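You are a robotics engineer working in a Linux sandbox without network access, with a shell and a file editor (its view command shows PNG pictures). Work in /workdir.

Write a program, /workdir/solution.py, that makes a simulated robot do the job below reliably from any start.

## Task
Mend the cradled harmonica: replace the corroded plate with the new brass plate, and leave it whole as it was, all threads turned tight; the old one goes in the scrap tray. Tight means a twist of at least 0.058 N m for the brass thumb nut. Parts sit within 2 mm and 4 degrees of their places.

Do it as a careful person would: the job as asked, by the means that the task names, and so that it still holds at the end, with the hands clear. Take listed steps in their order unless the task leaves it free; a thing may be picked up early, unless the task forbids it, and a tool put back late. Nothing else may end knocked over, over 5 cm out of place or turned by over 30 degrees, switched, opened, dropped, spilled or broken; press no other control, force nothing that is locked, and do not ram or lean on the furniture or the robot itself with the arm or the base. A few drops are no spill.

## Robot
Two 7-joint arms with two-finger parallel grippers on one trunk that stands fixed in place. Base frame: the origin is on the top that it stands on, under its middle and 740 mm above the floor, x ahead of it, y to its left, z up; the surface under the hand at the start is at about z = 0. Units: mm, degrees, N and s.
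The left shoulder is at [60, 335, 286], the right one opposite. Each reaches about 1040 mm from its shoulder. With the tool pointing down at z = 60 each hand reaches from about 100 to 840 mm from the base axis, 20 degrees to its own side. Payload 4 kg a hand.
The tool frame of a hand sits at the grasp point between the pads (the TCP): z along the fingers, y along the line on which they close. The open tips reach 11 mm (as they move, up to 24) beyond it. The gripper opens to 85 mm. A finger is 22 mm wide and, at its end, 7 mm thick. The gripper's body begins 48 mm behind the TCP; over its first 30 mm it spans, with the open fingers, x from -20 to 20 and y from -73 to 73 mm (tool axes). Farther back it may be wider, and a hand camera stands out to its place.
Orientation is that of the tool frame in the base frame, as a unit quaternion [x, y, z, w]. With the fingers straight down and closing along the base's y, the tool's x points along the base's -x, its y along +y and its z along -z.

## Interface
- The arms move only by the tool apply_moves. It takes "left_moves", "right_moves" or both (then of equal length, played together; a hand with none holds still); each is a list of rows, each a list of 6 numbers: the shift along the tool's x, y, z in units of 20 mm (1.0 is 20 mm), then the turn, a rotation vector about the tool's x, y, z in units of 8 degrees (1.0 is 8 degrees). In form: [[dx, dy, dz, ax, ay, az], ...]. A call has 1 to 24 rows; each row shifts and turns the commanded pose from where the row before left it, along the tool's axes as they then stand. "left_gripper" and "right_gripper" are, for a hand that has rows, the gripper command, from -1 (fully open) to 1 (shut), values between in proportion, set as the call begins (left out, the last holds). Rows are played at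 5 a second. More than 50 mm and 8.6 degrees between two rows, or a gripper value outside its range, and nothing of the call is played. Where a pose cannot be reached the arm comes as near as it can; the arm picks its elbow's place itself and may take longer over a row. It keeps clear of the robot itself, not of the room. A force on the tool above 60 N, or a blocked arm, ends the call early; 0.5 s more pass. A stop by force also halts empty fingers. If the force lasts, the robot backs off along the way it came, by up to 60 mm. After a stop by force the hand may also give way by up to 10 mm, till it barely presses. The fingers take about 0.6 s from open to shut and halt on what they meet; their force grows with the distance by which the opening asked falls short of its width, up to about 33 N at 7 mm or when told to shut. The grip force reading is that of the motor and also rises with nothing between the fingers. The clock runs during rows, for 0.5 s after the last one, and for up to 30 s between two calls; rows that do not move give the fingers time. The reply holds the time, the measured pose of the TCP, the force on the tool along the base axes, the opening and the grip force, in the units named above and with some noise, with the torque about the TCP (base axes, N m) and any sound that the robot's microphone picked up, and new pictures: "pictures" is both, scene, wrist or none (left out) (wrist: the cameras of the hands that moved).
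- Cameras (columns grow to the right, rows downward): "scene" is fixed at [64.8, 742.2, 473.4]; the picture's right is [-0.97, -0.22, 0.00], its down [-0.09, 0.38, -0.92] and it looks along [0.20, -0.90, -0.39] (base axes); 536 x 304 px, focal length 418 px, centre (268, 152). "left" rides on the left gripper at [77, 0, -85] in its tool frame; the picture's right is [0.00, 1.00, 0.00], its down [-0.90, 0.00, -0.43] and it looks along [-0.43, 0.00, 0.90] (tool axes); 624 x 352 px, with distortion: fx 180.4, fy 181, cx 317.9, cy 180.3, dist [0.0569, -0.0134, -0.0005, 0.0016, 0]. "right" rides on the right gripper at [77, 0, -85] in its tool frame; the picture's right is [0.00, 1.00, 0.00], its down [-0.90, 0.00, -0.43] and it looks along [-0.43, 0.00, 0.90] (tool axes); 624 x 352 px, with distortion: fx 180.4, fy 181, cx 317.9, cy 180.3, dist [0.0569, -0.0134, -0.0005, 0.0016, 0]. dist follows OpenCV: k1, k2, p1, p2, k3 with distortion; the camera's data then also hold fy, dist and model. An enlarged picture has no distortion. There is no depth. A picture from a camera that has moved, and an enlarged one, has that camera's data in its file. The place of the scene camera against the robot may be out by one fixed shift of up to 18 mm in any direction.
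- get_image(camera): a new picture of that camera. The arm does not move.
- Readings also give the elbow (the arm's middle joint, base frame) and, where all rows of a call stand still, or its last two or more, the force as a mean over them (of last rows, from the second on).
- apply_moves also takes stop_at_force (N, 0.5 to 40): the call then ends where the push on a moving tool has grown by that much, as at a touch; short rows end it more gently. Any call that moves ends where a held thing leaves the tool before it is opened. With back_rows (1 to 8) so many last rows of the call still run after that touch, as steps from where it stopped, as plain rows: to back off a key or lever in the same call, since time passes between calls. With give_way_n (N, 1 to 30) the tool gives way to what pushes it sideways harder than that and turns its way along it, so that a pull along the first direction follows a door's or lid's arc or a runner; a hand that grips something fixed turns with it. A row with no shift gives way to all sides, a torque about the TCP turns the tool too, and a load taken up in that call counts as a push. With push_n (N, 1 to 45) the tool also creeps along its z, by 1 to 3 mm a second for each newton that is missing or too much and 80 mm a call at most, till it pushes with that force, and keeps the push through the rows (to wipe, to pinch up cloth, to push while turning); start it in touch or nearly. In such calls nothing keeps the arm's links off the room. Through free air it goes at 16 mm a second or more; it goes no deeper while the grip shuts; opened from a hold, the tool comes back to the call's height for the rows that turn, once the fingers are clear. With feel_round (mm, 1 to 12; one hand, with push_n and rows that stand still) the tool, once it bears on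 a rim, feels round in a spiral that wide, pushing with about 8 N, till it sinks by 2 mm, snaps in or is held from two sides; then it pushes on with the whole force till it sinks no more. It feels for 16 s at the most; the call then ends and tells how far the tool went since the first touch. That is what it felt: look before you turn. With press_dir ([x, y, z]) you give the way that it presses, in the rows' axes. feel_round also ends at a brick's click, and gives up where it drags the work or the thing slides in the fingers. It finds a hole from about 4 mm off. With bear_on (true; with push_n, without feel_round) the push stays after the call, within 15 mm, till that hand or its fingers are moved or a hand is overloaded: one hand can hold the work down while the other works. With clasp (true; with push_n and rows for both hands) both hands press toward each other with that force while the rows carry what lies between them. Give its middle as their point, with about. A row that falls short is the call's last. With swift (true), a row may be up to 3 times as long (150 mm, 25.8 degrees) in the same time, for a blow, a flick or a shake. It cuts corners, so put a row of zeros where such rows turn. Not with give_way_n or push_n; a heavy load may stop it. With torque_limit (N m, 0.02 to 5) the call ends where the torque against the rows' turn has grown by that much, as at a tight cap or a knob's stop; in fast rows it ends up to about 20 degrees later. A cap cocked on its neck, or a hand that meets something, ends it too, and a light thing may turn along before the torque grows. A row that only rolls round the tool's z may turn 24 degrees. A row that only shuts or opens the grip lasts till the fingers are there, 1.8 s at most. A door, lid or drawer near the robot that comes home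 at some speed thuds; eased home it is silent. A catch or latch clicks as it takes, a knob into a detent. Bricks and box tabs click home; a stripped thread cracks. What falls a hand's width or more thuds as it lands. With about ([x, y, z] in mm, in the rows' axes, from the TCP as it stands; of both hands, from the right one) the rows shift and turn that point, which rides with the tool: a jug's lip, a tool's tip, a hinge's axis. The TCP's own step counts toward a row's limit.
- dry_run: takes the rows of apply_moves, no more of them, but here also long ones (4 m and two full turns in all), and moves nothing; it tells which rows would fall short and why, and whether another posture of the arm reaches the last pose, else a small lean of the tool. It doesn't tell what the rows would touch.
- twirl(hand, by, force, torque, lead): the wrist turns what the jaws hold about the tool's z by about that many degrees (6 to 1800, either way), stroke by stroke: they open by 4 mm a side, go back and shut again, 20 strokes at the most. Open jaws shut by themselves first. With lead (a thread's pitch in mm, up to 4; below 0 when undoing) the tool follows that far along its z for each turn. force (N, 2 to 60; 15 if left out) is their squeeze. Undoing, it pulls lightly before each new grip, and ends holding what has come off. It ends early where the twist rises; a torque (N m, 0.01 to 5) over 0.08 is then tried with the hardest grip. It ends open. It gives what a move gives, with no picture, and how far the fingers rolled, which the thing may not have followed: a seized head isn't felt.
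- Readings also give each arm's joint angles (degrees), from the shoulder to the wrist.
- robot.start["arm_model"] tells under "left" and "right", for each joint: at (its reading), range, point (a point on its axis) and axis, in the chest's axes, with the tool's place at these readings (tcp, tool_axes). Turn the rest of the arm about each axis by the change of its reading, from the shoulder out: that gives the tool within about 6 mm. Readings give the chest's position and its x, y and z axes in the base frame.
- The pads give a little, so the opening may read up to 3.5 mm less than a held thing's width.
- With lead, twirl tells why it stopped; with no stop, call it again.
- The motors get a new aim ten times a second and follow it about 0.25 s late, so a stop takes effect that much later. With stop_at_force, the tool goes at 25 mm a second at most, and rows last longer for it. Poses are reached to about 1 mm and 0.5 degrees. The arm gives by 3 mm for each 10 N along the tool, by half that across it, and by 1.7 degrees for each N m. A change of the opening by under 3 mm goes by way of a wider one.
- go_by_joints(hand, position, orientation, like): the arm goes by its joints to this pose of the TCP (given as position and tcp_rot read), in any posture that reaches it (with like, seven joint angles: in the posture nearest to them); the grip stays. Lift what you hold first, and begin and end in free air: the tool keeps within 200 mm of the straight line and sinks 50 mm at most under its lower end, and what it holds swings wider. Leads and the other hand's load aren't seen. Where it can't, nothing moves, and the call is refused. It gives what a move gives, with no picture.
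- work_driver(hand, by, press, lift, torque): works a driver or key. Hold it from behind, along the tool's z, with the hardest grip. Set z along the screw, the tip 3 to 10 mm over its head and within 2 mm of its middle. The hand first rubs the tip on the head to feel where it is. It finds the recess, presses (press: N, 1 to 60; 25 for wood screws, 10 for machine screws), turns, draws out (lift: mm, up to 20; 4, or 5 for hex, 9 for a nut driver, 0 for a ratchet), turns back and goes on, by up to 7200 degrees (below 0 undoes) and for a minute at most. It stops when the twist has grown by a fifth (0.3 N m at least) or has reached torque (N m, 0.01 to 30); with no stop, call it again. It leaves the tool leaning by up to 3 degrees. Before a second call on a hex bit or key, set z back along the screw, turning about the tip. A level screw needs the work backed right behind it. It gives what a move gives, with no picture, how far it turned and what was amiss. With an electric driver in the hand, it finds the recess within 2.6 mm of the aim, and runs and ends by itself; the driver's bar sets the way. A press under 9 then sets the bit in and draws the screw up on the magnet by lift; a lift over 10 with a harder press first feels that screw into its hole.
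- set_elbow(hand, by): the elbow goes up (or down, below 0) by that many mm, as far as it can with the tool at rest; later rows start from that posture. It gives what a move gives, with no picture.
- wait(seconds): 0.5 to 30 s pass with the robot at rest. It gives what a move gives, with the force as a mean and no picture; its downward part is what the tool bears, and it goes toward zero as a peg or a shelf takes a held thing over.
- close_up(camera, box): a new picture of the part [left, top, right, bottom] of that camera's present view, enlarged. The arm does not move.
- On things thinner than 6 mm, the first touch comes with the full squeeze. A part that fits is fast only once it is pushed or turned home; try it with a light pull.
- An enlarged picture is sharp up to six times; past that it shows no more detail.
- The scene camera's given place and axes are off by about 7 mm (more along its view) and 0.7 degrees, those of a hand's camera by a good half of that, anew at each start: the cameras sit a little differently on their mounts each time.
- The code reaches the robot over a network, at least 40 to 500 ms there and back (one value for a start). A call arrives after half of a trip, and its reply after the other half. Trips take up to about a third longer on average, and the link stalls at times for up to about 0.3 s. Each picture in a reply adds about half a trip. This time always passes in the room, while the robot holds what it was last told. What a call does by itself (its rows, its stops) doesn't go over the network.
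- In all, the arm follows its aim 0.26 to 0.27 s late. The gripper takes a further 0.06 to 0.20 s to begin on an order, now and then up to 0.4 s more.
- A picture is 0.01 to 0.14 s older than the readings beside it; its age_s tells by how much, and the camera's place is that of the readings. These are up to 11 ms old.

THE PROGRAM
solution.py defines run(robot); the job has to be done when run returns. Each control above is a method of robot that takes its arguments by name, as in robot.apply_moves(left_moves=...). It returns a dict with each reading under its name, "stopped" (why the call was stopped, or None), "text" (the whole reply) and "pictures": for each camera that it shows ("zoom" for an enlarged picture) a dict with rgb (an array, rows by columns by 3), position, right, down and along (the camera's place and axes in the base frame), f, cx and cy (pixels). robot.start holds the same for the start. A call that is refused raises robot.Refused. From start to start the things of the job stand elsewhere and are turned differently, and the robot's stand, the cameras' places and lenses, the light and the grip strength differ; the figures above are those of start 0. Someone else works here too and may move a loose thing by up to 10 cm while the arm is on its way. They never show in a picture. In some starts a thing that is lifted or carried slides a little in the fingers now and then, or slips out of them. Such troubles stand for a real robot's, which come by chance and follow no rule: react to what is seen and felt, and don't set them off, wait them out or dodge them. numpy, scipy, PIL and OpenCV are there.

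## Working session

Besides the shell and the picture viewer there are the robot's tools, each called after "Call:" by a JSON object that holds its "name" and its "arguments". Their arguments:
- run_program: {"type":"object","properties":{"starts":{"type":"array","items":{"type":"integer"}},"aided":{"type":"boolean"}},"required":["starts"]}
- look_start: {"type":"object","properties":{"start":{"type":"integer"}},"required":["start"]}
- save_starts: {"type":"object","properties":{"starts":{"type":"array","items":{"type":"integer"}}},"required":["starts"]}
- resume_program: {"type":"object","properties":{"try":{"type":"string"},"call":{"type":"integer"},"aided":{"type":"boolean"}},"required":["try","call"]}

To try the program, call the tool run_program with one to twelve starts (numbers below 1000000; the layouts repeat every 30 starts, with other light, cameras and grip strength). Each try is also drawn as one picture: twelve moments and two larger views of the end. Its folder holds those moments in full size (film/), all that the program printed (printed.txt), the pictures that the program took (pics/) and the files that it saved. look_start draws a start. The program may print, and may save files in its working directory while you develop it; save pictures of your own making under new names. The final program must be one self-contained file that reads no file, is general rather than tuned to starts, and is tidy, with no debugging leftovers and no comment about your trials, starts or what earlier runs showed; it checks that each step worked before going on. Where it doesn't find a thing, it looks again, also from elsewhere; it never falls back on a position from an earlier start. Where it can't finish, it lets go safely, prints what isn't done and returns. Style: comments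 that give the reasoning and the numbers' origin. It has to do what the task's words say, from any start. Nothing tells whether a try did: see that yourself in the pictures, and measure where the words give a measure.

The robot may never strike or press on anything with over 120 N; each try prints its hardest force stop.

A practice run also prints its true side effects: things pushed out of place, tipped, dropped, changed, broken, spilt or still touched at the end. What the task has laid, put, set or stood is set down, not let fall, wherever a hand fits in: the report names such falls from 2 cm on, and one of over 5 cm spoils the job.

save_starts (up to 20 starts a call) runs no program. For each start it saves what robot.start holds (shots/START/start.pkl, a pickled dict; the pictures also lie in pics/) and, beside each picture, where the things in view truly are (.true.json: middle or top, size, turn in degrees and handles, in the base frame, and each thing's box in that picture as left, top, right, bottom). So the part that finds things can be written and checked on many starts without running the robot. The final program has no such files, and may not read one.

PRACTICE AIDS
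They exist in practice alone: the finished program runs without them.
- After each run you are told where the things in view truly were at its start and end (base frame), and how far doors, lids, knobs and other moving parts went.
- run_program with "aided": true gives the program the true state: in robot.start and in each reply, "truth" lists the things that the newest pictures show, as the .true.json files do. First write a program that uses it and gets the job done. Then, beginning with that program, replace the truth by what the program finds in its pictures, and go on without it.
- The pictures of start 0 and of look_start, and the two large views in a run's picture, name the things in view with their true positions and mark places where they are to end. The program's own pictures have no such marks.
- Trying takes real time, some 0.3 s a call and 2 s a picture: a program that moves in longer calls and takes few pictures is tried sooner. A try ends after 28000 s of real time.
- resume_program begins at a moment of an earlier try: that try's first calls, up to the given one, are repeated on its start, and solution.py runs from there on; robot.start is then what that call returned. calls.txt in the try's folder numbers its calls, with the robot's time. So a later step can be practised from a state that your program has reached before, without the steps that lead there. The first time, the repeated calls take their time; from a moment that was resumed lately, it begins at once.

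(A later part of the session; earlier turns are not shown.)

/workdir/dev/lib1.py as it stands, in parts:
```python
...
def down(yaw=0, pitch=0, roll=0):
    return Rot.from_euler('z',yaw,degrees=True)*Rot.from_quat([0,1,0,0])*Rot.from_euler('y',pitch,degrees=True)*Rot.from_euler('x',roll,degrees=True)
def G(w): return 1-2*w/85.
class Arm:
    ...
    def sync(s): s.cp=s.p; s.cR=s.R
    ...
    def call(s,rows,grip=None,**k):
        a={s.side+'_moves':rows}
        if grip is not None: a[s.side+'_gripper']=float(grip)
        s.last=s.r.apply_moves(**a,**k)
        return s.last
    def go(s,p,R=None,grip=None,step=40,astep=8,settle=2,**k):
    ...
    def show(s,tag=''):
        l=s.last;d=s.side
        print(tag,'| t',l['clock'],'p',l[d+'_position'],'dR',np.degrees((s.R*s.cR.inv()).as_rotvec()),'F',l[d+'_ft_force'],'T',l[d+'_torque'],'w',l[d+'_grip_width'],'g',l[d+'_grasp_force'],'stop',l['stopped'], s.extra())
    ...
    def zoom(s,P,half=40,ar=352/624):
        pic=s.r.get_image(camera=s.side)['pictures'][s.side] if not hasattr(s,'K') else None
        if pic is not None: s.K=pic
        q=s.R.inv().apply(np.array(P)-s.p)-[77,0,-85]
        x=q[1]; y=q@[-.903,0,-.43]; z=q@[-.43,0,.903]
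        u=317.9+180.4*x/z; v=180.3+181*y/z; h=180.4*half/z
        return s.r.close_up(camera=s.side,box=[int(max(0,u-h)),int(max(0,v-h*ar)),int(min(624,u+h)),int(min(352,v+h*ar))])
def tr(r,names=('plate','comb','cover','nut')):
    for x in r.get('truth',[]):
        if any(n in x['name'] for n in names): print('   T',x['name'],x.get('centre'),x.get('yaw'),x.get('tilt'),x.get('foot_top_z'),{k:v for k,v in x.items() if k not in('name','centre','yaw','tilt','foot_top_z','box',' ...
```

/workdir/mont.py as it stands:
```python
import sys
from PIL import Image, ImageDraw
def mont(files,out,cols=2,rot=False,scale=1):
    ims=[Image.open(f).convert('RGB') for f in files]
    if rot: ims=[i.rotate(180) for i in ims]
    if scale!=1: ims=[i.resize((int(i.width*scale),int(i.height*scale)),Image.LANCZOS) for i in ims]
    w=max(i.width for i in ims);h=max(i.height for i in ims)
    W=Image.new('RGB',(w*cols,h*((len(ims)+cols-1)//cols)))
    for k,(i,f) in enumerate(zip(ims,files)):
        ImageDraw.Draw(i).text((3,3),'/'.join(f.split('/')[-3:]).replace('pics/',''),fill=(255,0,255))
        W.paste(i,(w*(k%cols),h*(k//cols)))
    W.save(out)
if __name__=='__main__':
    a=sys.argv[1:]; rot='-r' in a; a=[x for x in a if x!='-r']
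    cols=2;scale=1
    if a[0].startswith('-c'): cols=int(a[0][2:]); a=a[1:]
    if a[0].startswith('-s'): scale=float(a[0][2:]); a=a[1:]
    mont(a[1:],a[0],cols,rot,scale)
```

```bash
cd /workdir; D=$(ls -d runs/* | tail -1); echo $D; cat $D/printed.txt; ls $D/pics/*.png
```

```text
runs/004_start0
go [330 480 330] | t 5.7 p [330.6, 480.1, 329.6] dR [0. 0. 0.] F [-0.5, 0.2, -0.2] T [0.02, -0.01, 0.0] w 85.2 g 0.1 stop None []
go [300   0 150] | t 7.7 p [300.5, -0.8, 151.7] dR [-0.23  0.    0.  ] F [-0.5, 0.5, 0.9] T [0.01, 0.05, -0.02] w 85.2 g 0.1 stop None []
wait | t 8.9 p [300.6, -0.7, 151.6] dR [0. 0. 0.] F [0.3, 0.1, 0.1] T [0.03, 0.02, 0.03] w 85.2 g 0.1 stop None []
wait | t 10.2 p [300.5, -0.7, 151.6] dR [0. 0. 0.] F [0.2, -0.1, 0.3] T [0.01, -0.01, -0.01] w 85.2 g 0.0 stop None []
wait | t 11.4 p [300.6, -0.7, 151.6] dR [0. 0. 0.] F [0.8, -0.3, -0.2] T [-0.01, 0.01, -0.01] w 85.2 g 0.0 stop None []
still | t 12.6 p [300.5, -0.7, 151.6] dR [0. 0. 0.] F [-0.1, 0.1, 0.2] T [-0.02, 0.01, -0.01] w 85.2 g 0.0 stop None []
go [290  60  42] | t 14.8 p [289.7, 59.5, 39.7] dR [0. 0. 0.] F [-1.1, -0.1, 0.9] T [-0.03, 0.03, 0.01] w 85.2 g 0.0 stop None []
go [290  60  10] | t 18.9 p [289.9, 59.2, 19.9] dR [0. 0. 0.] F [1.2, -0.5, 0.8] T [0.02, 0.04, -0.01] w 85.2 g 0.6 stop stopped in row 17 (right hand): the force on the tool changed by as much as was asked; the commanded pose now lies on the row's line, as far along as the tool got ["stopped in row 17 (right hand): the force on the tool changed by as much as was asked; the commanded pose now lies on the row's line, as far along as the tool got"]
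wait | t 20.2 p [290.0, 59.4, 19.9] dR [0. 0. 0.] F [0.1, 0.2, 0.6] T [0.0, 0.0, 0.0] w 85.2 g 0.4 stop None []
go [290  60  42] | t 21.5 p [290.3, 59.4, 42.4] dR [0. 0. 0.] F [0.4, 0.1, 1.4] T [0.01, -0.01, -0.02] w 85.2 g 0.0 stop None []
go [290  60  42] | t 23.9 p [290.3, 59.4, 42.2] dR [0. 0. 0.] F [0.4, 0.6, 0.7] T [0.02, -0.02, -0.01] w 60.1 g 0.1 stop None []
go [290  60  10] | t 27.1 p [289.7, 59.3, 27.6] dR [0. 0. 0.] F [-0.1, -0.7, 1.0] T [-0.02, 0.01, -0.03] w 60.1 g 0.1 stop stopped in row 12 (right hand): the force on the tool changed by as much as was asked; the commanded pose now lies on the row's line, as far along as the tool got ["stopped in row 12 (right hand): the force on the tool changed by as much as was asked; the commanded pose now lies on the row's line, as far along as the tool got"]
wait | t 28.3 p [289.8, 59.2, 27.7] dR [0. 0. 0.] F [-0.4, 0.5, -0.1] T [-0.01, -0.01, 0.0] w 60.1 g 0.0 stop None []
go [290  60  42] | t 29.7 p [289.4, 60.7, 41.1] dR [0. 0. 0.] F [-0.8, 0.3, -0.4] T [0.02, 0.03, 0.01] w 60.1 g 0.0 stop None []
go [290  60  42] | t 31.4 p [289.4, 60.7, 41.0] dR [0. 0. 0.] F [0.2, 0.3, 0.0] T [0.03, 0.01, 0.01] w 40.6 g 0.1 stop None []
go [290  60  10] | t 34.2 p [289.2, 61.5, 31.5] dR [0. 0. 0.] F [0.2, -0.6, 0.8] T [-0.01, -0.01, 0.01] w 39.9 g 0.1 stop stopped in row 10 (right hand): the force on the tool changed by as much as was asked; the commanded pose now lies on the row's line, as far along as the tool got ["stopped in row 10 (right hand): the force on the tool changed by as much as was asked; the commanded pose now lies on the row's line, as far along as the tool got"]
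wait | t 35.5 p [289.4, 61.6, 31.5] dR [0. 0. 0.] F [-0.6, 0.0, -0.1] T [-0.03, -0.02, 0.02] w 39.9 g 0.0 stop None []
go [290  60  42] | t 36.9 p [289.2, 60.1, 42.1] dR [0. 0. 0.] F [0.1, 0.1, 0.2] T [0.01, 0.0, -0.02] w 40.5 g 0.0 stop None []
go [290  60  42] | t 38.6 p [289.2, 60.1, 41.9] dR [0. 0. 0.] F [1.1, 0.2, -0.1] T [0.0, 0.01, -0.01] w 30.3 g 0.1 stop None []
go [290  60  10] | t 41.1 p [291.1, 60.2, 32.3] dR [0. 0. 0.] F [-0.1, -0.8, 0.2] T [-0.02, 0.03, -0.02] w 29.7 g 0.1 stop stopped in row 9 (right hand): the force on the tool changed by as much as was asked; the commanded pose now lies on the row's line, as far along as the tool got ["stopped in row 9 (right hand): the force on the tool changed by as much as was asked; the commanded pose now lies on the row's line, as far along as the tool got"]
wait | t 42.4 p [291.1, 60.3, 32.3] dR [0. 0. 0.] F [0.2, 0.0, 0.0] T [-0.03, 0.03, 0.04] w 30.5 g 0.0 stop None []
go [290  60  42] | t 43.7 p [290.7, 59.4, 42.4] dR [0. 0. 0.] F [0.3, -0.4, -0.7] T [0.0, -0.02, 0.0] w 30.5 g 0.1 stop None []
go [290  60  42] | t 45.7 p [290.7, 59.4, 42.3] dR [0. 0. 0.] F [-0.7, 0.3, 0.3] T [-0.01, 0.0, 0.01] w 14.4 g 0.1 stop None []
go [290  60  10] | t 48.1 p [290.0, 59.4, 33.4] dR [0. 0. 0.] F [-0.8, 0.4, 0.1] T [0.02, -0.04, 0.0] w 14.4 g 0.1 stop stopped in row 8 (right hand): the force on the tool changed by as much as was asked; the commanded pose now lies on the row's line, as far along as the tool got ["stopped in row 8 (right hand): the force on the tool changed by as much as was asked; the commanded pose now lies on the row's line, as far along as the tool got"]
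wait | t 49.4 p [290.1, 59.5, 33.4] dR [0. 0. 0.] F [-0.9, -0.2, 0.2] T [0.0, 0.0, 0.0] w 14.4 g 0.0 stop None []
go [290  60  42] | t 50.7 p [290.7, 59.6, 41.1] dR [0. 0. 0.] F [0.3, 0.2, 0.7] T [0.04, 0.02, 0.0] w 14.4 g 0.0 stop None []
go [290  60  42] | t 52.4 p [290.7, 59.6, 41.0] dR [0. 0. 0.] F [0.2, 0.8, 0.1] T [0.0, -0.02, 0.0] w 0.1 g 24.7 stop None []
go [290  60  10] | t 54.5 p [290.6, 60.3, 36.8] dR [0. 0. 0.] F [0.1, -0.9, 0.5] T [0.01, 0.0, 0.03] w 0.1 g 25.3 stop stopped in row 6 (right hand): the force on the tool changed by as much as was asked; the commanded pose now lies on the row's line, as far along as the tool got ["stopped in row 6 (right hand): the force on the tool changed by as much as was asked; the commanded pose now lies on the row's line, as far along as the tool got"]
wait | t 55.7 p [290.8, 60.3, 36.7] dR [ 0.    0.   -0.11] F [-0.6, 0.2, 1.1] T [0.0, -0.05, 0.0] w 0.1 g 24.2 stop None []
go [290  60  42] | t 57.1 p [289.9, 60.7, 41.7] dR [ 0.    0.   -0.11] F [-0.4, 0.7, -0.6] T [0.02, -0.05, 0.01] w 0.1 g 24.3 stop None []
42.01006603240967
go [290  60 120] | t 58.6 p [289.2, 60.0, 116.7] dR [ 0.23 -0.11 -0.  ] F [-0.3, 0.2, -0.3] T [0.02, 0.02, 0.0] w 85.1 g 0.1 stop None []
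go [200  95  90] | t 60.7 p [198.1, 95.8, 89.6] dR [ 0.11 -0.07  0.02] F [-0.1, 0.2, -0.7] T [-0.02, 0.02, 0.0] w 85.1 g 0.0 stop None []
go [217   0  90] | t 65.8 p [214.4, 0.8, 90.1] dR [-0. -0.  0.] F [0.2, 0.6, -0.2] T [0.01, 0.01, -0.03] w 85.1 g 0.2 stop None []
go [217  95  90] | t 67.9 p [214.3, 97.9, 86.9] dR [-0.   -0.16 -0.08] F [0.4, 0.3, 0.6] T [-0.01, -0.03, 0.03] w 85.1 g 0.0 stop None []
   T brass plate [212.0, -120.0, 18.0] -90.0 0 [17.0, 19.0] {}
   T wooden comb [217.0, 95.0, 33.0] -90.0 0 [28.0, 38.0] {}
   T silver plate [217.0, 95.0, 39.0] -90.0 0 [38.0, 40.0] {}
   T top cover [217.0, 95.0, 43.0] -90.0 0 [40.0, 46.0] {}
   T brass thumb nut [217.0, 168.0, 47.0] -90.0 0 [41.0, 52.0] {}
   T brass thumb nut [217.0, 22.0, 47.0] -90.0 0 [41.0, 52.0] {}
   T corroded plate [217.0, 95.0, 28.0] -90.0 0 [27.0, 28.0] {}
   T lower cover [217.0, 95.0, 34.0] -90.0 0 [21.0, 48.0] {}
clock: 67.9
left_position: [330.7, 479.9, 329.7]
left_tcp_rot: [0.0, 1.0, 0.0, 0.0]
left_ft_force: [0.9, 0.0, -0.1]
left_mean force: [0.06, -0.1, -0.1]
left_torque: [0.0, -0.03, 0.02]
left_grip_width: 85.2
left_grasp_force: 0.0
left_joint angles: [-87.8, 45.3, -114.2, 100.6, 41.0, 99.0, 152.9]
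left_elbow: [56.2, 626.5, 585.0]
right_position: [214.3, 97.9, 86.9]
right_tcp_rot: [-0.707, 0.708, -0.001, 0.001]
right_ft_force: [0.4, 0.3, 0.6]
right_mean force: [0.11, 0.32, -0.27]
right_torque: [-0.01, -0.03, 0.03]
right_grip_width: 85.1
right_grasp_force: 0.0
right_joint angles: [41.1, 45.0, -46.5, 101.2, 40.7, 52.1, 164.2]
right_elbow: [288.4, -140.1, 585.1]
right joints allow a turn about the tool's z of: [360.0, -30.0]
chest position: [-0.2, -0.1, 285.9]
chest axes: [[1.0, 0.0, 0.0], [0.0, 1.0, 0.0], [0.0, 0.0, 1.0]]
go [217 -40  70] | t 71.7 p [217.4, -15.9, 72.8] dR [-6.51  0.02 -0.08] F [-0.4, -0.2, 0.4] T [0.01, -0.02, 0.02] w 85.1 g 0.0 stop None ['right hand out of reach, approached as far as the arm can: row 5 (row 5: joint 4 at its end (1 is at the shoulder); short by 23.0 mm and 6.0 degrees)']
56.020341873168945
runs/004_start0/pics/000_left.png
runs/004_start0/pics/000_right.png
runs/004_start0/pics/000_scene.png
runs/004_start0/pics/042_right.png
runs/004_start0/pics/043_zoom.png
runs/004_start0/pics/044_zoom.png
runs/004_start0/pics/045_zoom.png
runs/004_start0/pics/048_zoom.png
runs/004_start0/pics/050_right.png
runs/004_start0/pics/053_right.png
runs/004_start0/pics/054_zoom.png
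```

```bash
cd /workdir; P=runs/004_start0/pics; python3 mont.py -c2 -s1.3 pics/b.png $P/043_zoom.png $P/044_zoom.png $P/045_zoom.png $P/048_zoom.png $P/050_right.png $P/053_right.png $P/054_zoom.png runs/004_start0/film/10*.png
```

```text
(no output)
```

View /workdir/pics/b.png

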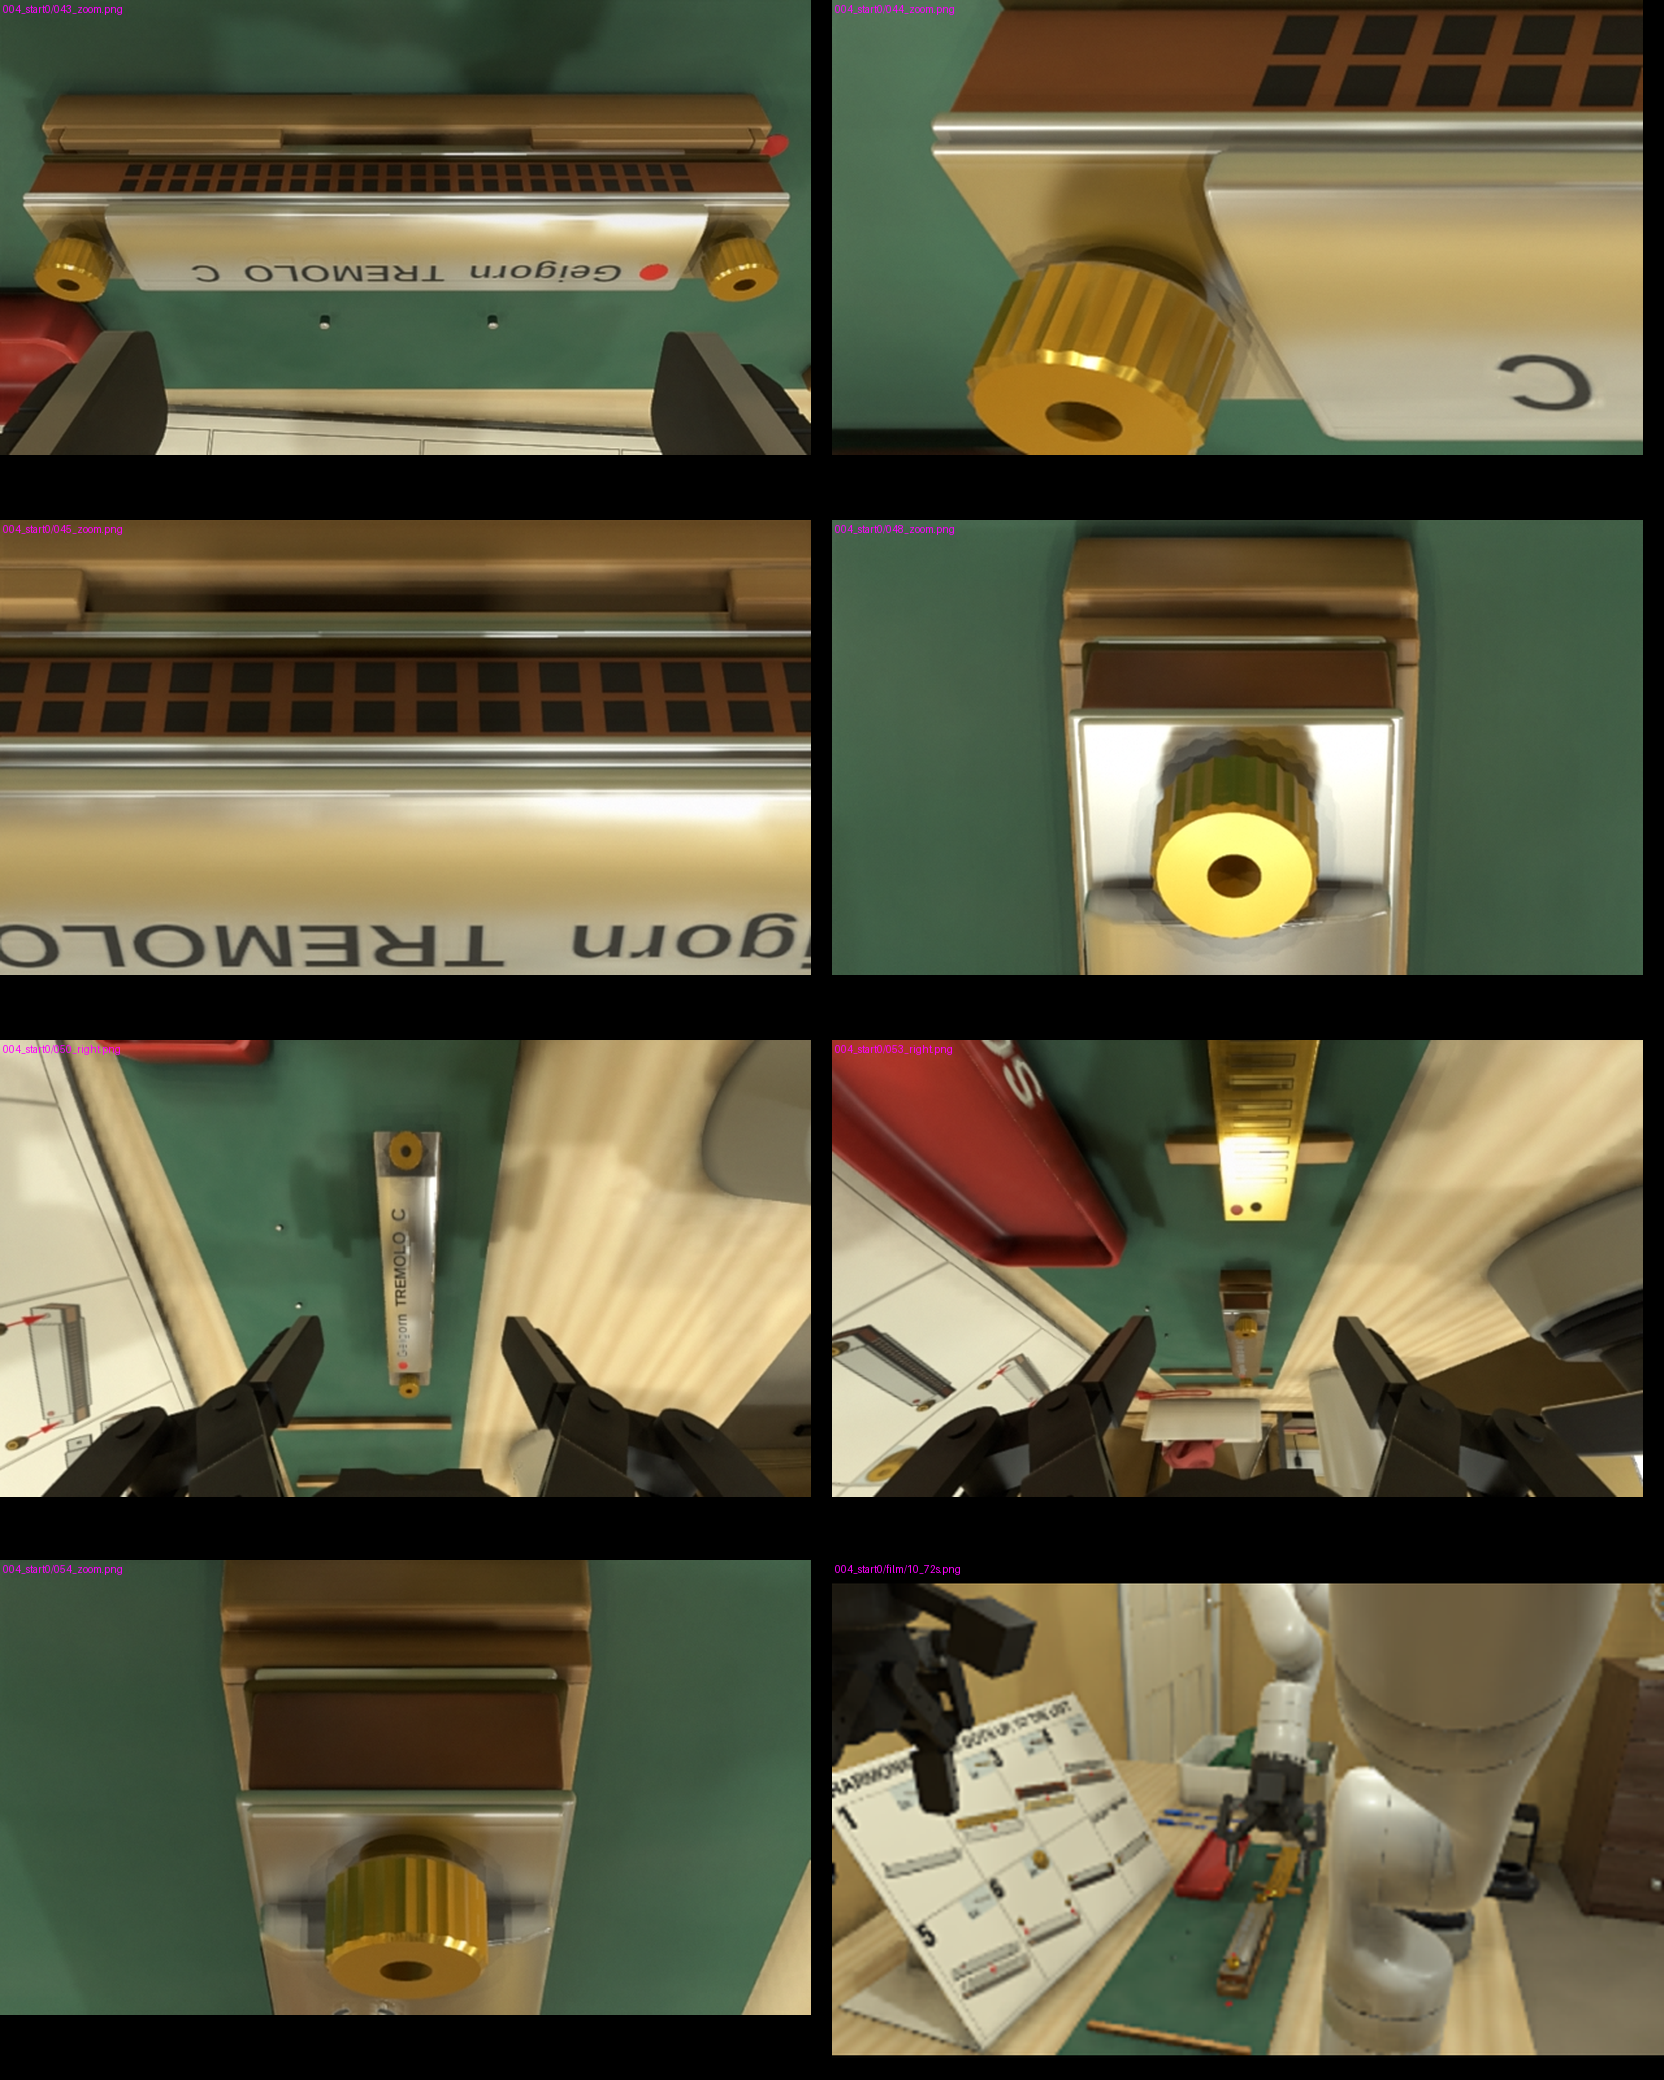

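```bash
cd /workdir; cat >> dev/lib1.py <<'E'
def _fine(s,p,R=None,tol=0.2,n=5,grip=None,verbose=True):
    R=s.cR if R is None else R
    for i in range(n):
        e=np.array(p)-s.p; rv=np.degrees((s.R.inv()*R).as_rotvec())
        if np.linalg.norm(e)<tol and np.linalg.norm(rv)<0.2: break
        row=list(s.R.inv().apply(e)/20)+list(rv/8 if np.linalg.norm(rv)>=0.2 else [0,0,0])
        s.call([[float(x) for x in row]],grip)
        if verbose: print('  fine',e,'->',np.array(p)-s.p,'t',s.last['clock'])
    s.cp=np.array(p,float); s.cR=R
Arm.fine=_fine
def _rel(s,d,n=1,grip=None,**k):
    row=[float(x) for x in s.R.inv().apply(np.array(d,float))/20/n]+[0,0,0]
    p0=s.p; s.call([row]*n,grip,**k); s.sync(); s.show('rel %s err %s'%(d,s.p-p0-d))
Arm.rel=_rel
E
cat > dev/e3.py <<'E'
def run(robot):
    t0=time.time()
    R=Arm(robot,'right'); L=Arm(robot,'left')
    R.go([217,22,100],down(0),settle=0,grip=G(26))
    for d in [.2,.5,1,2,5,10,20]:
        R.rel([0,0,-d]); R.rel([0,0,d])
    R.rel([1,0,0]);R.rel([0,1,0]); R.rel([-1,0,0]);R.rel([0,-1,0])
    R.rel([0,0,-10],10);R.rel([0,0,10],10)
    R.fine([217,22,85],down(0))
    R.fine([217,22,71.3],down(0))
    R.zoom([217,22,50],30)
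    print(time.time()-t0)
    r=robot.twirl(hand='right',by=-2500,force=15,lead=-0.5); R.last=r; R.show('twirl'); print(r['text']); 
    print(time.time()-t0)
    r=R.zoom([217,22,50],30); tr(r)
E
cat dev/lib1.py dev/e3.py > solution.py
```

```text
(no output)
```

Call:
{"name": "run_program", "arguments": {"starts": [0], "aided": true}}

```text
start 0: the program crashed; ended at 35 s after 33 calls; force stops 0; side effects: none; picture: runs/005_start0/film.png
truly, at the start (base frame, mm): brass plate middle [212.0, -120.0, 18.0], turned -90.0 degrees; wooden comb middle [217.0, 95.0, 33.0], turned -90.0 degrees; silver plate middle [217.0, 95.0, 39.0], turned -90.0 degrees; top cover middle [217.0, 95.0, 43.0], turned -90.0 degrees; brass thumb nut middle [217.0, 168.0, 47.0], turned -90.0 degrees; brass thumb nut middle [217.0, 22.0, 47.0], turned -90.0 degrees; corroded plate middle [217.0, 95.0, 28.0], turned -90.0 degrees; harp scrap top [317.0, -115.0, 13.0], turned -90.0 degrees; scrap tray middle [317.0, -115.0, 19.0], turned -90.0 degrees; harmonica leaflet middle [505.0, 90.0, 133.0], turned -97.0 degrees; repair board middle [262.0, 95.0, 13.0], turned -90.0 degrees; blue plug middle [459.0, -278.0, 6.0], turned -90.0 degrees; blue patch lead middle [362.0, -301.0, 3.0]; trackball ball middle [214.0, -299.0, 31.0], turned 101.0 degrees; blue plug middle [459.0, -323.0, 6.0], turned -90.0 degrees; small white dish middle [214.0, -299.0, 10.0], turned -79.0 degrees
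truly, at the end (base frame, mm): brass plate middle [212.0, -120.0, 18.0], turned -90.0 degrees; wooden comb middle [217.0, 95.0, 33.0], turned -90.0 degrees; silver plate middle [217.0, 95.0, 39.0], turned -90.0 degrees; top cover middle [217.0, 95.0, 43.0], turned -90.0 degrees; brass thumb nut middle [217.0, 168.0, 47.0], turned -90.0 degrees; brass thumb nut middle [217.0, 22.0, 47.0], turned -90.0 degrees; corroded plate middle [217.0, 95.0, 28.0], turned -90.0 degrees; harp scrap top [317.0, -115.0, 13.0], turned -90.0 degrees; lower cover middle [217.0, 95.0, 34.0], turned -90.0 degrees; repair board middle [262.0, 95.0, 13.0], turned -90.0 degrees; scrap tray middle [317.0, -115.0, 19.0], turned -90.0 degrees; harmonica leaflet middle [505.0, 90.0, 133.0], turned -97.0 degrees; trackball ball middle [214.0, -299.0, 31.0], turned 101.0 degrees; small white dish middle [214.0, -299.0, 10.0], turned -79.0 degrees; blue patch lead middle [362.0, -301.0, 3.0]; blue plug middle [459.0, -278.0, 6.0], turned -90.0 degrees
-0.6, -0.2] T [0.0, 0.0, 0.0] w 26.0 g 0.1 stop None []
rel [0, 0, 10] err [-0.1  1.  -0.7] | t 14.1 p [215.6, 22.4, 99.0] dR [0. 0. 0.] F [-0.2, -0.7, 0.5] T [-0.01, 0.0, 0.02] w 26.0 g 0.1 stop None []
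rel [0, 0, -20] err [0.7 0.4 0.6] | t 15.0 p [216.3, 22.8, 79.6] dR [0. 0. 0.] F [0.1, -0.5, 0.6] T [-0.04, 0.01, 0.0] w 26.0 g 0.2 stop None []
rel [0, 0, 20] err [ 2.  -1.1  0.2] | t 16.0 p [218.3, 21.7, 99.8] dR [0. 0. 0.] F [0.6, -0.3, -0.2] T [-0.01, 0.03, 0.01] w 26.0 g 0.1 stop None []
rel [1, 0, 0] err [-1.1  0.3 -0.2] | t 16.9 p [218.2, 22.0, 99.6] dR [0. 0. 0.] F [-0.5, -0.4, -0.8] T [0.01, -0.01, 0.0] w 26.0 g 0.0 stop None []
rel [0, 1, 0] err [0.8 0.5 0.2] | t 17.9 p [219.0, 23.5, 99.8] dR [0. 0. 0.] F [0.0, -0.8, 0.2] T [-0.03, 0.0, 0.01] w 26.0 g 0.0 stop None []
rel [-1, 0, 0] err [-0.2 -0.5 -0.6] | t 18.9 p [217.8, 23.0, 99.2] dR [0. 0. 0.] F [-0.4, 0.2, 0.0] T [-0.03, -0.01, -0.01] w 26.0 g 0.0 stop None []
rel [0, -1, 0] err [ 0.4 -0.2  0.2] | t 19.9 p [218.2, 21.8, 99.4] dR [0. 0. 0.] F [0.0, 0.1, 0.6] T [-0.01, 0.02, 0.0] w 26.0 g 0.0 stop None []
rel [0, 0, -10] err [-1.  -0.4  2.1] | t 22.6 p [217.2, 21.4, 91.5] dR [0. 0. 0.] F [-0.5, 0.5, 0.0] T [0.02, 0.02, 0.0] w 26.0 g 0.1 stop None []
rel [0, 0, 10] err [-0.8  1.  -1.6] | t 25.4 p [216.4, 22.4, 99.9] dR [0. 0. 0.] F [0.1, 0.2, 0.4] T [0.0, 0.01, 0.01] w 26.0 g 0.0 stop None []
  fine [  0.6  -0.4 -14.9] -> [-0.3 -0.3  0.9] t 26.3
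  fine [-0.3 -0.3  0.9] -> [-0.3  0.2 -0.1] t 27.3
  fine [-0.3  0.2 -0.1] -> [ 1.   0.1 -1.1] t 28.2
  fine [ 1.   0.1 -1.1] -> [-0.1 -0.1  0.1] t 29.2
  fine [ -0.1  -0.1 -13.6] -> [-0.2  0.1  0.2] t 30.1
  fine [-0.2  0.1  0.2] -> [-0.3 -0.2 -0.3] t 31.1
  fine [-0.3 -0.2 -0.3] -> [-0.4 -0.1  0.8] t 32.1
  fine [-0.4 -0.1  0.8] -> [-0.3 -0.3 -0.1] t 33.0
  fine [-0.3 -0.3 -0.1] -> [ 0.5  1.  -0.1] t 34.0
21.155288696289062
Traceback (most recent call last):
  File "solution.py", line 84, in run
    r=robot.twirl(hand='right',by=-2500,force=15,lead=-0.5); R.last=r; R.show('twirl'); print(r['text']);
Refused: -2500 is not a number from -1800 to 1800
```

```bash
cd /workdir; D=$(ls -d runs/* | tail -1); echo $D; cut -c1-150 $D/printed.txt | head -32; python3 mont.py -c2 -s1.3 pics/b.png $D/pics/*zoom.png
```

```text
runs/005_start0
go [217  22 100] | t 2.5 p [218.0, 20.3, 100.4] dR [-0.11  0.   -0.11] F [-0.1, 0.0, 1.0] T [0.0, 0.04, 0.02] w 26.0 g 0.0 stop None []
rel [0, 0, -0.2] err [0.  0.8 0.4] | t 3.5 p [218.0, 21.1, 100.6] dR [0. 0. 0.] F [0.2, 0.3, -0.3] T [0.02, -0.01, -0.01] w 26.0 g 0.0 stop None []
rel [0, 0, 0.2] err [ 0.   0.  -0.3] | t 4.5 p [218.0, 21.1, 100.5] dR [0. 0. 0.] F [0.2, 1.4, -0.4] T [-0.02, 0.0, -0.01] w 26.0 g 0.0 stop None []
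rel [0, 0, -0.5] err [ 0.   0.1 -0.7] | t 5.4 p [218.0, 21.2, 99.3] dR [0. 0. 0.] F [0.9, 1.3, -0.4] T [0.01, 0.0, 0.01] w 26.0 g 0.0 stop None []
rel [0, 0, 0.5] err [-1.2 -0.2  0.6] | t 6.4 p [216.8, 21.0, 100.4] dR [0. 0. 0.] F [0.4, 0.4, 0.3] T [0.01, 0.0, 0.01] w 26.0 g 0.1 stop None []
rel [0, 0, -1] err [1.3 0.  0. ] | t 7.3 p [218.1, 21.0, 99.4] dR [0. 0. 0.] F [-0.4, -0.2, -0.5] T [0.03, -0.01, -0.01] w 26.0 g 0.1 stop None []
rel [0, 0, 1] err [-1.3  0.  -0.1] | t 8.3 p [216.8, 21.0, 100.3] dR [0. 0. 0.] F [0.1, 0.1, 0.1] T [-0.01, 0.0, 0.01] w 26.0 g 0.1 stop None []
rel [0, 0, -2] err [-0.2  0.9  0.1] | t 9.2 p [216.6, 21.9, 98.4] dR [0. 0. 0.] F [0.4, 0.2, -0.3] T [0.01, 0.03, 0.02] w 26.0 g 0.2 stop None []
rel [0, 0, 2] err [ 0.5 -0.3 -0.8] | t 10.2 p [217.1, 21.6, 99.6] dR [0. 0. 0.] F [-1.2, -0.2, -0.1] T [0.04, 0.0, 0.01] w 26.0 g 0.0 stop None []
rel [0, 0, -5] err [ 0.   0.5 -0.4] | t 11.2 p [217.1, 22.1, 94.2] dR [0. 0. 0.] F [0.6, 0.2, -0.4] T [-0.01, -0.01, 0.03] w 26.0 g 0.0 stop None []
rel [0, 0, 5] err [ 0.9 -0.4  0. ] | t 12.1 p [218.0, 21.7, 99.2] dR [0. 0. 0.] F [-0.7, -1.1, 0.0] T [0.0, -0.02, 0.01] w 26.0 g 0.0 stop None []
rel [0, 0, -10] err [-2.3 -0.3  0.5] | t 13.1 p [215.7, 21.4, 89.7] dR [0. 0. 0.] F [0.7, -0.6, -0.2] T [0.0, 0.0, 0.0] w 26.0 g 0.1 stop None []
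rel [0, 0, 10] err [-0.1  1.  -0.7] | t 14.1 p [215.6, 22.4, 99.0] dR [0. 0. 0.] F [-0.2, -0.7, 0.5] T [-0.01, 0.0, 0.02] w 26.0 g 0.1 stop None []
rel [0, 0, -20] err [0.7 0.4 0.6] | t 15.0 p [216.3, 22.8, 79.6] dR [0. 0. 0.] F [0.1, -0.5, 0.6] T [-0.04, 0.01, 0.0] w 26.0 g 0.2 stop None []
rel [0, 0, 20] err [ 2.  -1.1  0.2] | t 16.0 p [218.3, 21.7, 99.8] dR [0. 0. 0.] F [0.6, -0.3, -0.2] T [-0.01, 0.03, 0.01] w 26.0 g 0.1 stop None []
rel [1, 0, 0] err [-1.1  0.3 -0.2] | t 16.9 p [218.2, 22.0, 99.6] dR [0. 0. 0.] F [-0.5, -0.4, -0.8] T [0.01, -0.01, 0.0] w 26.0 g 0.0 stop None []
rel [0, 1, 0] err [0.8 0.5 0.2] | t 17.9 p [219.0, 23.5, 99.8] dR [0. 0. 0.] F [0.0, -0.8, 0.2] T [-0.03, 0.0, 0.01] w 26.0 g 0.0 stop None []
rel [-1, 0, 0] err [-0.2 -0.5 -0.6] | t 18.9 p [217.8, 23.0, 99.2] dR [0. 0. 0.] F [-0.4, 0.2, 0.0] T [-0.03, -0.01, -0.01] w 26.0 g 0.0 stop None []
rel [0, -1, 0] err [ 0.4 -0.2  0.2] | t 19.9 p [218.2, 21.8, 99.4] dR [0. 0. 0.] F [0.0, 0.1, 0.6] T [-0.01, 0.02, 0.0] w 26.0 g 0.0 stop None []
rel [0, 0, -10] err [-1.  -0.4  2.1] | t 22.6 p [217.2, 21.4, 91.5] dR [0. 0. 0.] F [-0.5, 0.5, 0.0] T [0.02, 0.02, 0.0] w 26.0 g 0.1 stop None []
rel [0, 0, 10] err [-0.8  1.  -1.6] | t 25.4 p [216.4, 22.4, 99.9] dR [0. 0. 0.] F [0.1, 0.2, 0.4] T [0.0, 0.01, 0.01] w 26.0 g 0.0 stop None []
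  fine [  0.6  -0.4 -14.9] -> [-0.3 -0.3  0.9] t 26.3
  fine [-0.3 -0.3  0.9] -> [-0.3  0.2 -0.1] t 27.3
  fine [-0.3  0.2 -0.1] -> [ 1.   0.1 -1.1] t 28.2
  fine [ 1.   0.1 -1.1] -> [-0.1 -0.1  0.1] t 29.2
  fine [ -0.1  -0.1 -13.6] -> [-0.2  0.1  0.2] t 30.1
  fine [-0.2  0.1  0.2] -> [-0.3 -0.2 -0.3] t 31.1
  fine [-0.3 -0.2 -0.3] -> [-0.4 -0.1  0.8] t 32.1
  fine [-0.4 -0.1  0.8] -> [-0.3 -0.3 -0.1] t 33.0
  fine [-0.3 -0.3 -0.1] -> [ 0.5  1.  -0.1] t 34.0
21.155288696289062
Traceback (most recent call last):
```

View /workdir/pics/b.png

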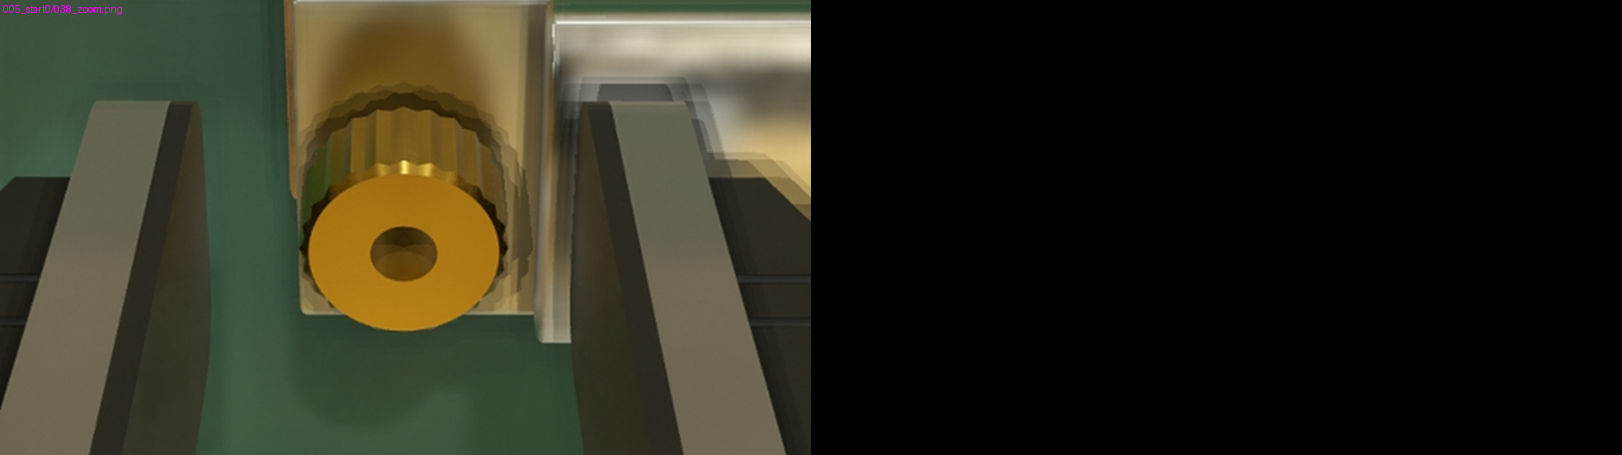

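```bash
cd /workdir; cat > dev/e3.py <<'E'
def run(robot):
    t0=time.time()
    R=Arm(robot,'right'); L=Arm(robot,'left')
    R.go([217,22,100],down(0),settle=0,grip=G(26))
    def sh(t): print(t,R.last['right_position'],R.last['right_tcp_rot'],R.last['right_joint angles'],R.last['right_elbow'])
    for i in range(14):
        R.call([[0,0,0.2/20,0,0,0]]); sh('z')
    for i in range(10):
        R.call([[0,0,-0.2/20,0,0,0]]); sh('-z')
    for i in range(6):
        R.call([[0,0,0.001/20,0,0,0]]); sh('tiny')
    for i in range(10):
        R.call([[0.2/20,0,0,0,0,0]]); sh('x')
    R.sync()
    R.fine([217,22,71.3],down(0),tol=.45,n=8)
    print(time.time()-t0)
    r=robot.twirl(hand='right',by=-1800,force=15,lead=-0.5); R.last=r; R.show('twirl'); print(r['text']); 
    print(time.time()-t0)
    r=R.zoom([217,22,50],30); tr(r)
E
cat dev/lib1.py dev/e3.py > solution.py
```

```text
(no output)
```

Call:
{"name": "run_program", "arguments": {"starts": [0], "aided": true}}

```text
start 0: the program ran to its end; ended at 121 s after 46 calls; force stops 0; side effects: none; picture: runs/006_start0/film.png
truly, at the start (base frame, mm): brass plate middle [212.0, -120.0, 18.0], turned -90.0 degrees; wooden comb middle [217.0, 95.0, 33.0], turned -90.0 degrees; silver plate middle [217.0, 95.0, 39.0], turned -90.0 degrees; top cover middle [217.0, 95.0, 43.0], turned -90.0 degrees; brass thumb nut middle [217.0, 168.0, 47.0], turned -90.0 degrees; brass thumb nut middle [217.0, 22.0, 47.0], turned -90.0 degrees; corroded plate middle [217.0, 95.0, 28.0], turned -90.0 degrees; harp scrap top [317.0, -115.0, 13.0], turned -90.0 degrees; scrap tray middle [317.0, -115.0, 19.0], turned -90.0 degrees; harmonica leaflet middle [505.0, 90.0, 133.0], turned -97.0 degrees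; repair board middle [262.0, 95.0, 13.0], turned -90.0 degrees; blue plug middle [459.0, -278.0, 6.0], turned -90.0 degrees; blue patch lead middle [362.0, -301.0, 3.0]; trackball ball middle [214.0, -299.0, 31.0], turned 101.0 degrees; blue plug middle [459.0, -323.0, 6.0], turned -90.0 degrees; small white dish middle [214.0, -299.0, 10.0], turned -79.0 degrees
truly, at the end (base frame, mm): brass plate middle [212.0, -120.0, 18.0], turned -90.0 degrees; wooden comb middle [217.0, 95.0, 33.0], turned -90.0 degrees; silver plate middle [217.0, 95.0, 39.0], turned -90.0 degrees; top cover middle [217.0, 95.0, 43.0], turned -90.0 degrees; brass thumb nut middle [216.0, 168.0, 47.0], turned -90.0 degrees; brass thumb nut middle [217.0, 22.0, 48.0], turned 18.0 degrees; corroded plate middle [217.0, 95.0, 28.0], turned -90.0 degrees; harp scrap top [317.0, -115.0, 13.0], turned -90.0 degrees; lower cover middle [217.0, 95.0, 34.0], turned -90.0 degrees; repair board middle [262.0, 95.0, 13.0], turned -90.0 degrees; scrap tray middle [317.0, -115.0, 19.0], turned -90.0 degrees; harmonica leaflet middle [505.0, 90.0, 133.0], turned -97.0 degrees; trackball ball middle [214.0, -299.0, 31.0], turned 101.0 degrees; small white dish middle [214.0, -299.0, 10.0], turned -79.0 degrees; blue patch lead middle [362.0, -301.0, 3.0]; blue plug middle [459.0, -278.0, 6.0], turned -90.0 degrees
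, 1.0, 0.001, 0.0] [53.2, 29.1, -17.3, 114.8, 13.6, 38.0, 100.7] [184.1, -170.4, 656.3]
x [216.1, 21.9, 99.7] [0.001, 1.0, 0.001, 0.0] [53.1, 28.9, -17.4, 114.8, 13.5, 38.1, 100.7] [186.4, -171.5, 656.4]
x [216.1, 21.8, 99.7] [0.001, 1.0, 0.001, 0.0] [53.1, 28.9, -17.4, 114.8, 13.5, 38.1, 100.7] [186.4, -171.5, 656.4]
x [215.1, 21.7, 99.6] [0.001, 1.0, 0.001, 0.0] [53.2, 28.9, -17.4, 114.9, 13.5, 38.0, 100.6] [185.2, -170.4, 653.7]
x [215.1, 21.5, 99.4] [0.001, 1.0, 0.001, 0.0] [53.2, 28.9, -17.4, 114.9, 13.5, 38.0, 100.6] [185.2, -170.4, 653.7]
x [215.2, 21.3, 100.3] [0.001, 1.0, 0.001, 0.0] [53.2, 28.7, -17.5, 114.9, 13.5, 38.2, 100.6] [186.1, -171.4, 654.8]
x [215.2, 21.3, 100.2] [0.001, 1.0, 0.001, 0.0] [53.2, 28.8, -17.5, 114.9, 13.5, 38.2, 100.6] [186.1, -171.4, 654.8]
x [215.2, 21.3, 100.2] [0.001, 1.0, 0.001, 0.0] [53.2, 28.8, -17.5, 114.9, 13.5, 38.2, 100.6] [186.1, -171.4, 654.8]
  fine [  1.8   0.7 -28.9] -> [-0.6 -0.1 -0.2] t 44.3
  fine [-0.6 -0.1 -0.2] -> [0.2 0.  0.1] t 45.3
27.738616943359375
twirl | t 120.4 p [217.3, 22.2, 74.4] dR [  0.54  -0.4  109.7 ] F [0.1, 0.2, -0.1] T [0.03, 0.0, 0.0] w 21.6 g 0.0 stop None ['fingers rolled: -830.0', 'strokes: 6']
clock: 120.4
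left_position: [374.5, 267.1, 360.4]
left_tcp_rot: [0.0, 1.0, 0.0, 0.0]
left_ft_force: [0.6, -0.2, 0.6]
left_mean force: [0.05, 0.17, -0.05]
left_torque: [0.02, 0.0, -0.04]
left_grip_width: 85.2
left_grasp_force: 0.0
left_joint angles: [2.9, 1.4, -8.4, 95.3, 0.2, 83.3, 168.6]
left_elbow: [69.7, 335.5, 706.8]
right_position: [217.3, 22.2, 74.4]
right_tcp_rot: [0.818, -0.576, -0.004, -0.003]
right_ft_force: [0.1, 0.2, -0.1]
right_mean force: [-0.23, -0.31, 0.05]
right_torque: [0.03, 0.0, 0.0]
right_grip_width: 21.6
right_grasp_force: 0.0
right_joint angles: [23.8, 52.5, -67.6, 115.2, 60.2, 57.3, 167.2]
right_elbow: [365.0, -205.1, 543.4]
chest position: [-0.2, -0.1, 285.9]
chest axes: [[1.0, 0.0, 0.0], [0.0, 1.0, 0.0], [0.0, 0.0, 1.0]]
fingers rolled: -830.0
strokes: 6
108.09231066703796
   T brass plate [212.0, -120.0, 18.0] -90.0 0 [17.0, 19.0] {}
   T wooden comb [217.0, 95.0, 33.0] -90.0 0 [28.0, 39.0] {}
   T silver plate [217.0, 95.0, 39.0] -90.0 0 [38.0, 40.0] {}
   T top cover [217.0, 95.0, 43.0] -90.0 0 [40.0, 46.0] {}
   T brass thumb nut [216.0, 168.0, 47.0] -90.0 0 [41.0, 52.0] {}
   T brass thumb nut [217.0, 22.0, 48.0] 18.0 0 [43.0, 54.0] {}
   T corroded plate [217.0, 95.0, 28.0] -90.0 0 [27.0, 29.0] {}
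   T lower cover [217.0, 95.0, 34.0] -90.0 0 [21.0, 48.0] {}
```

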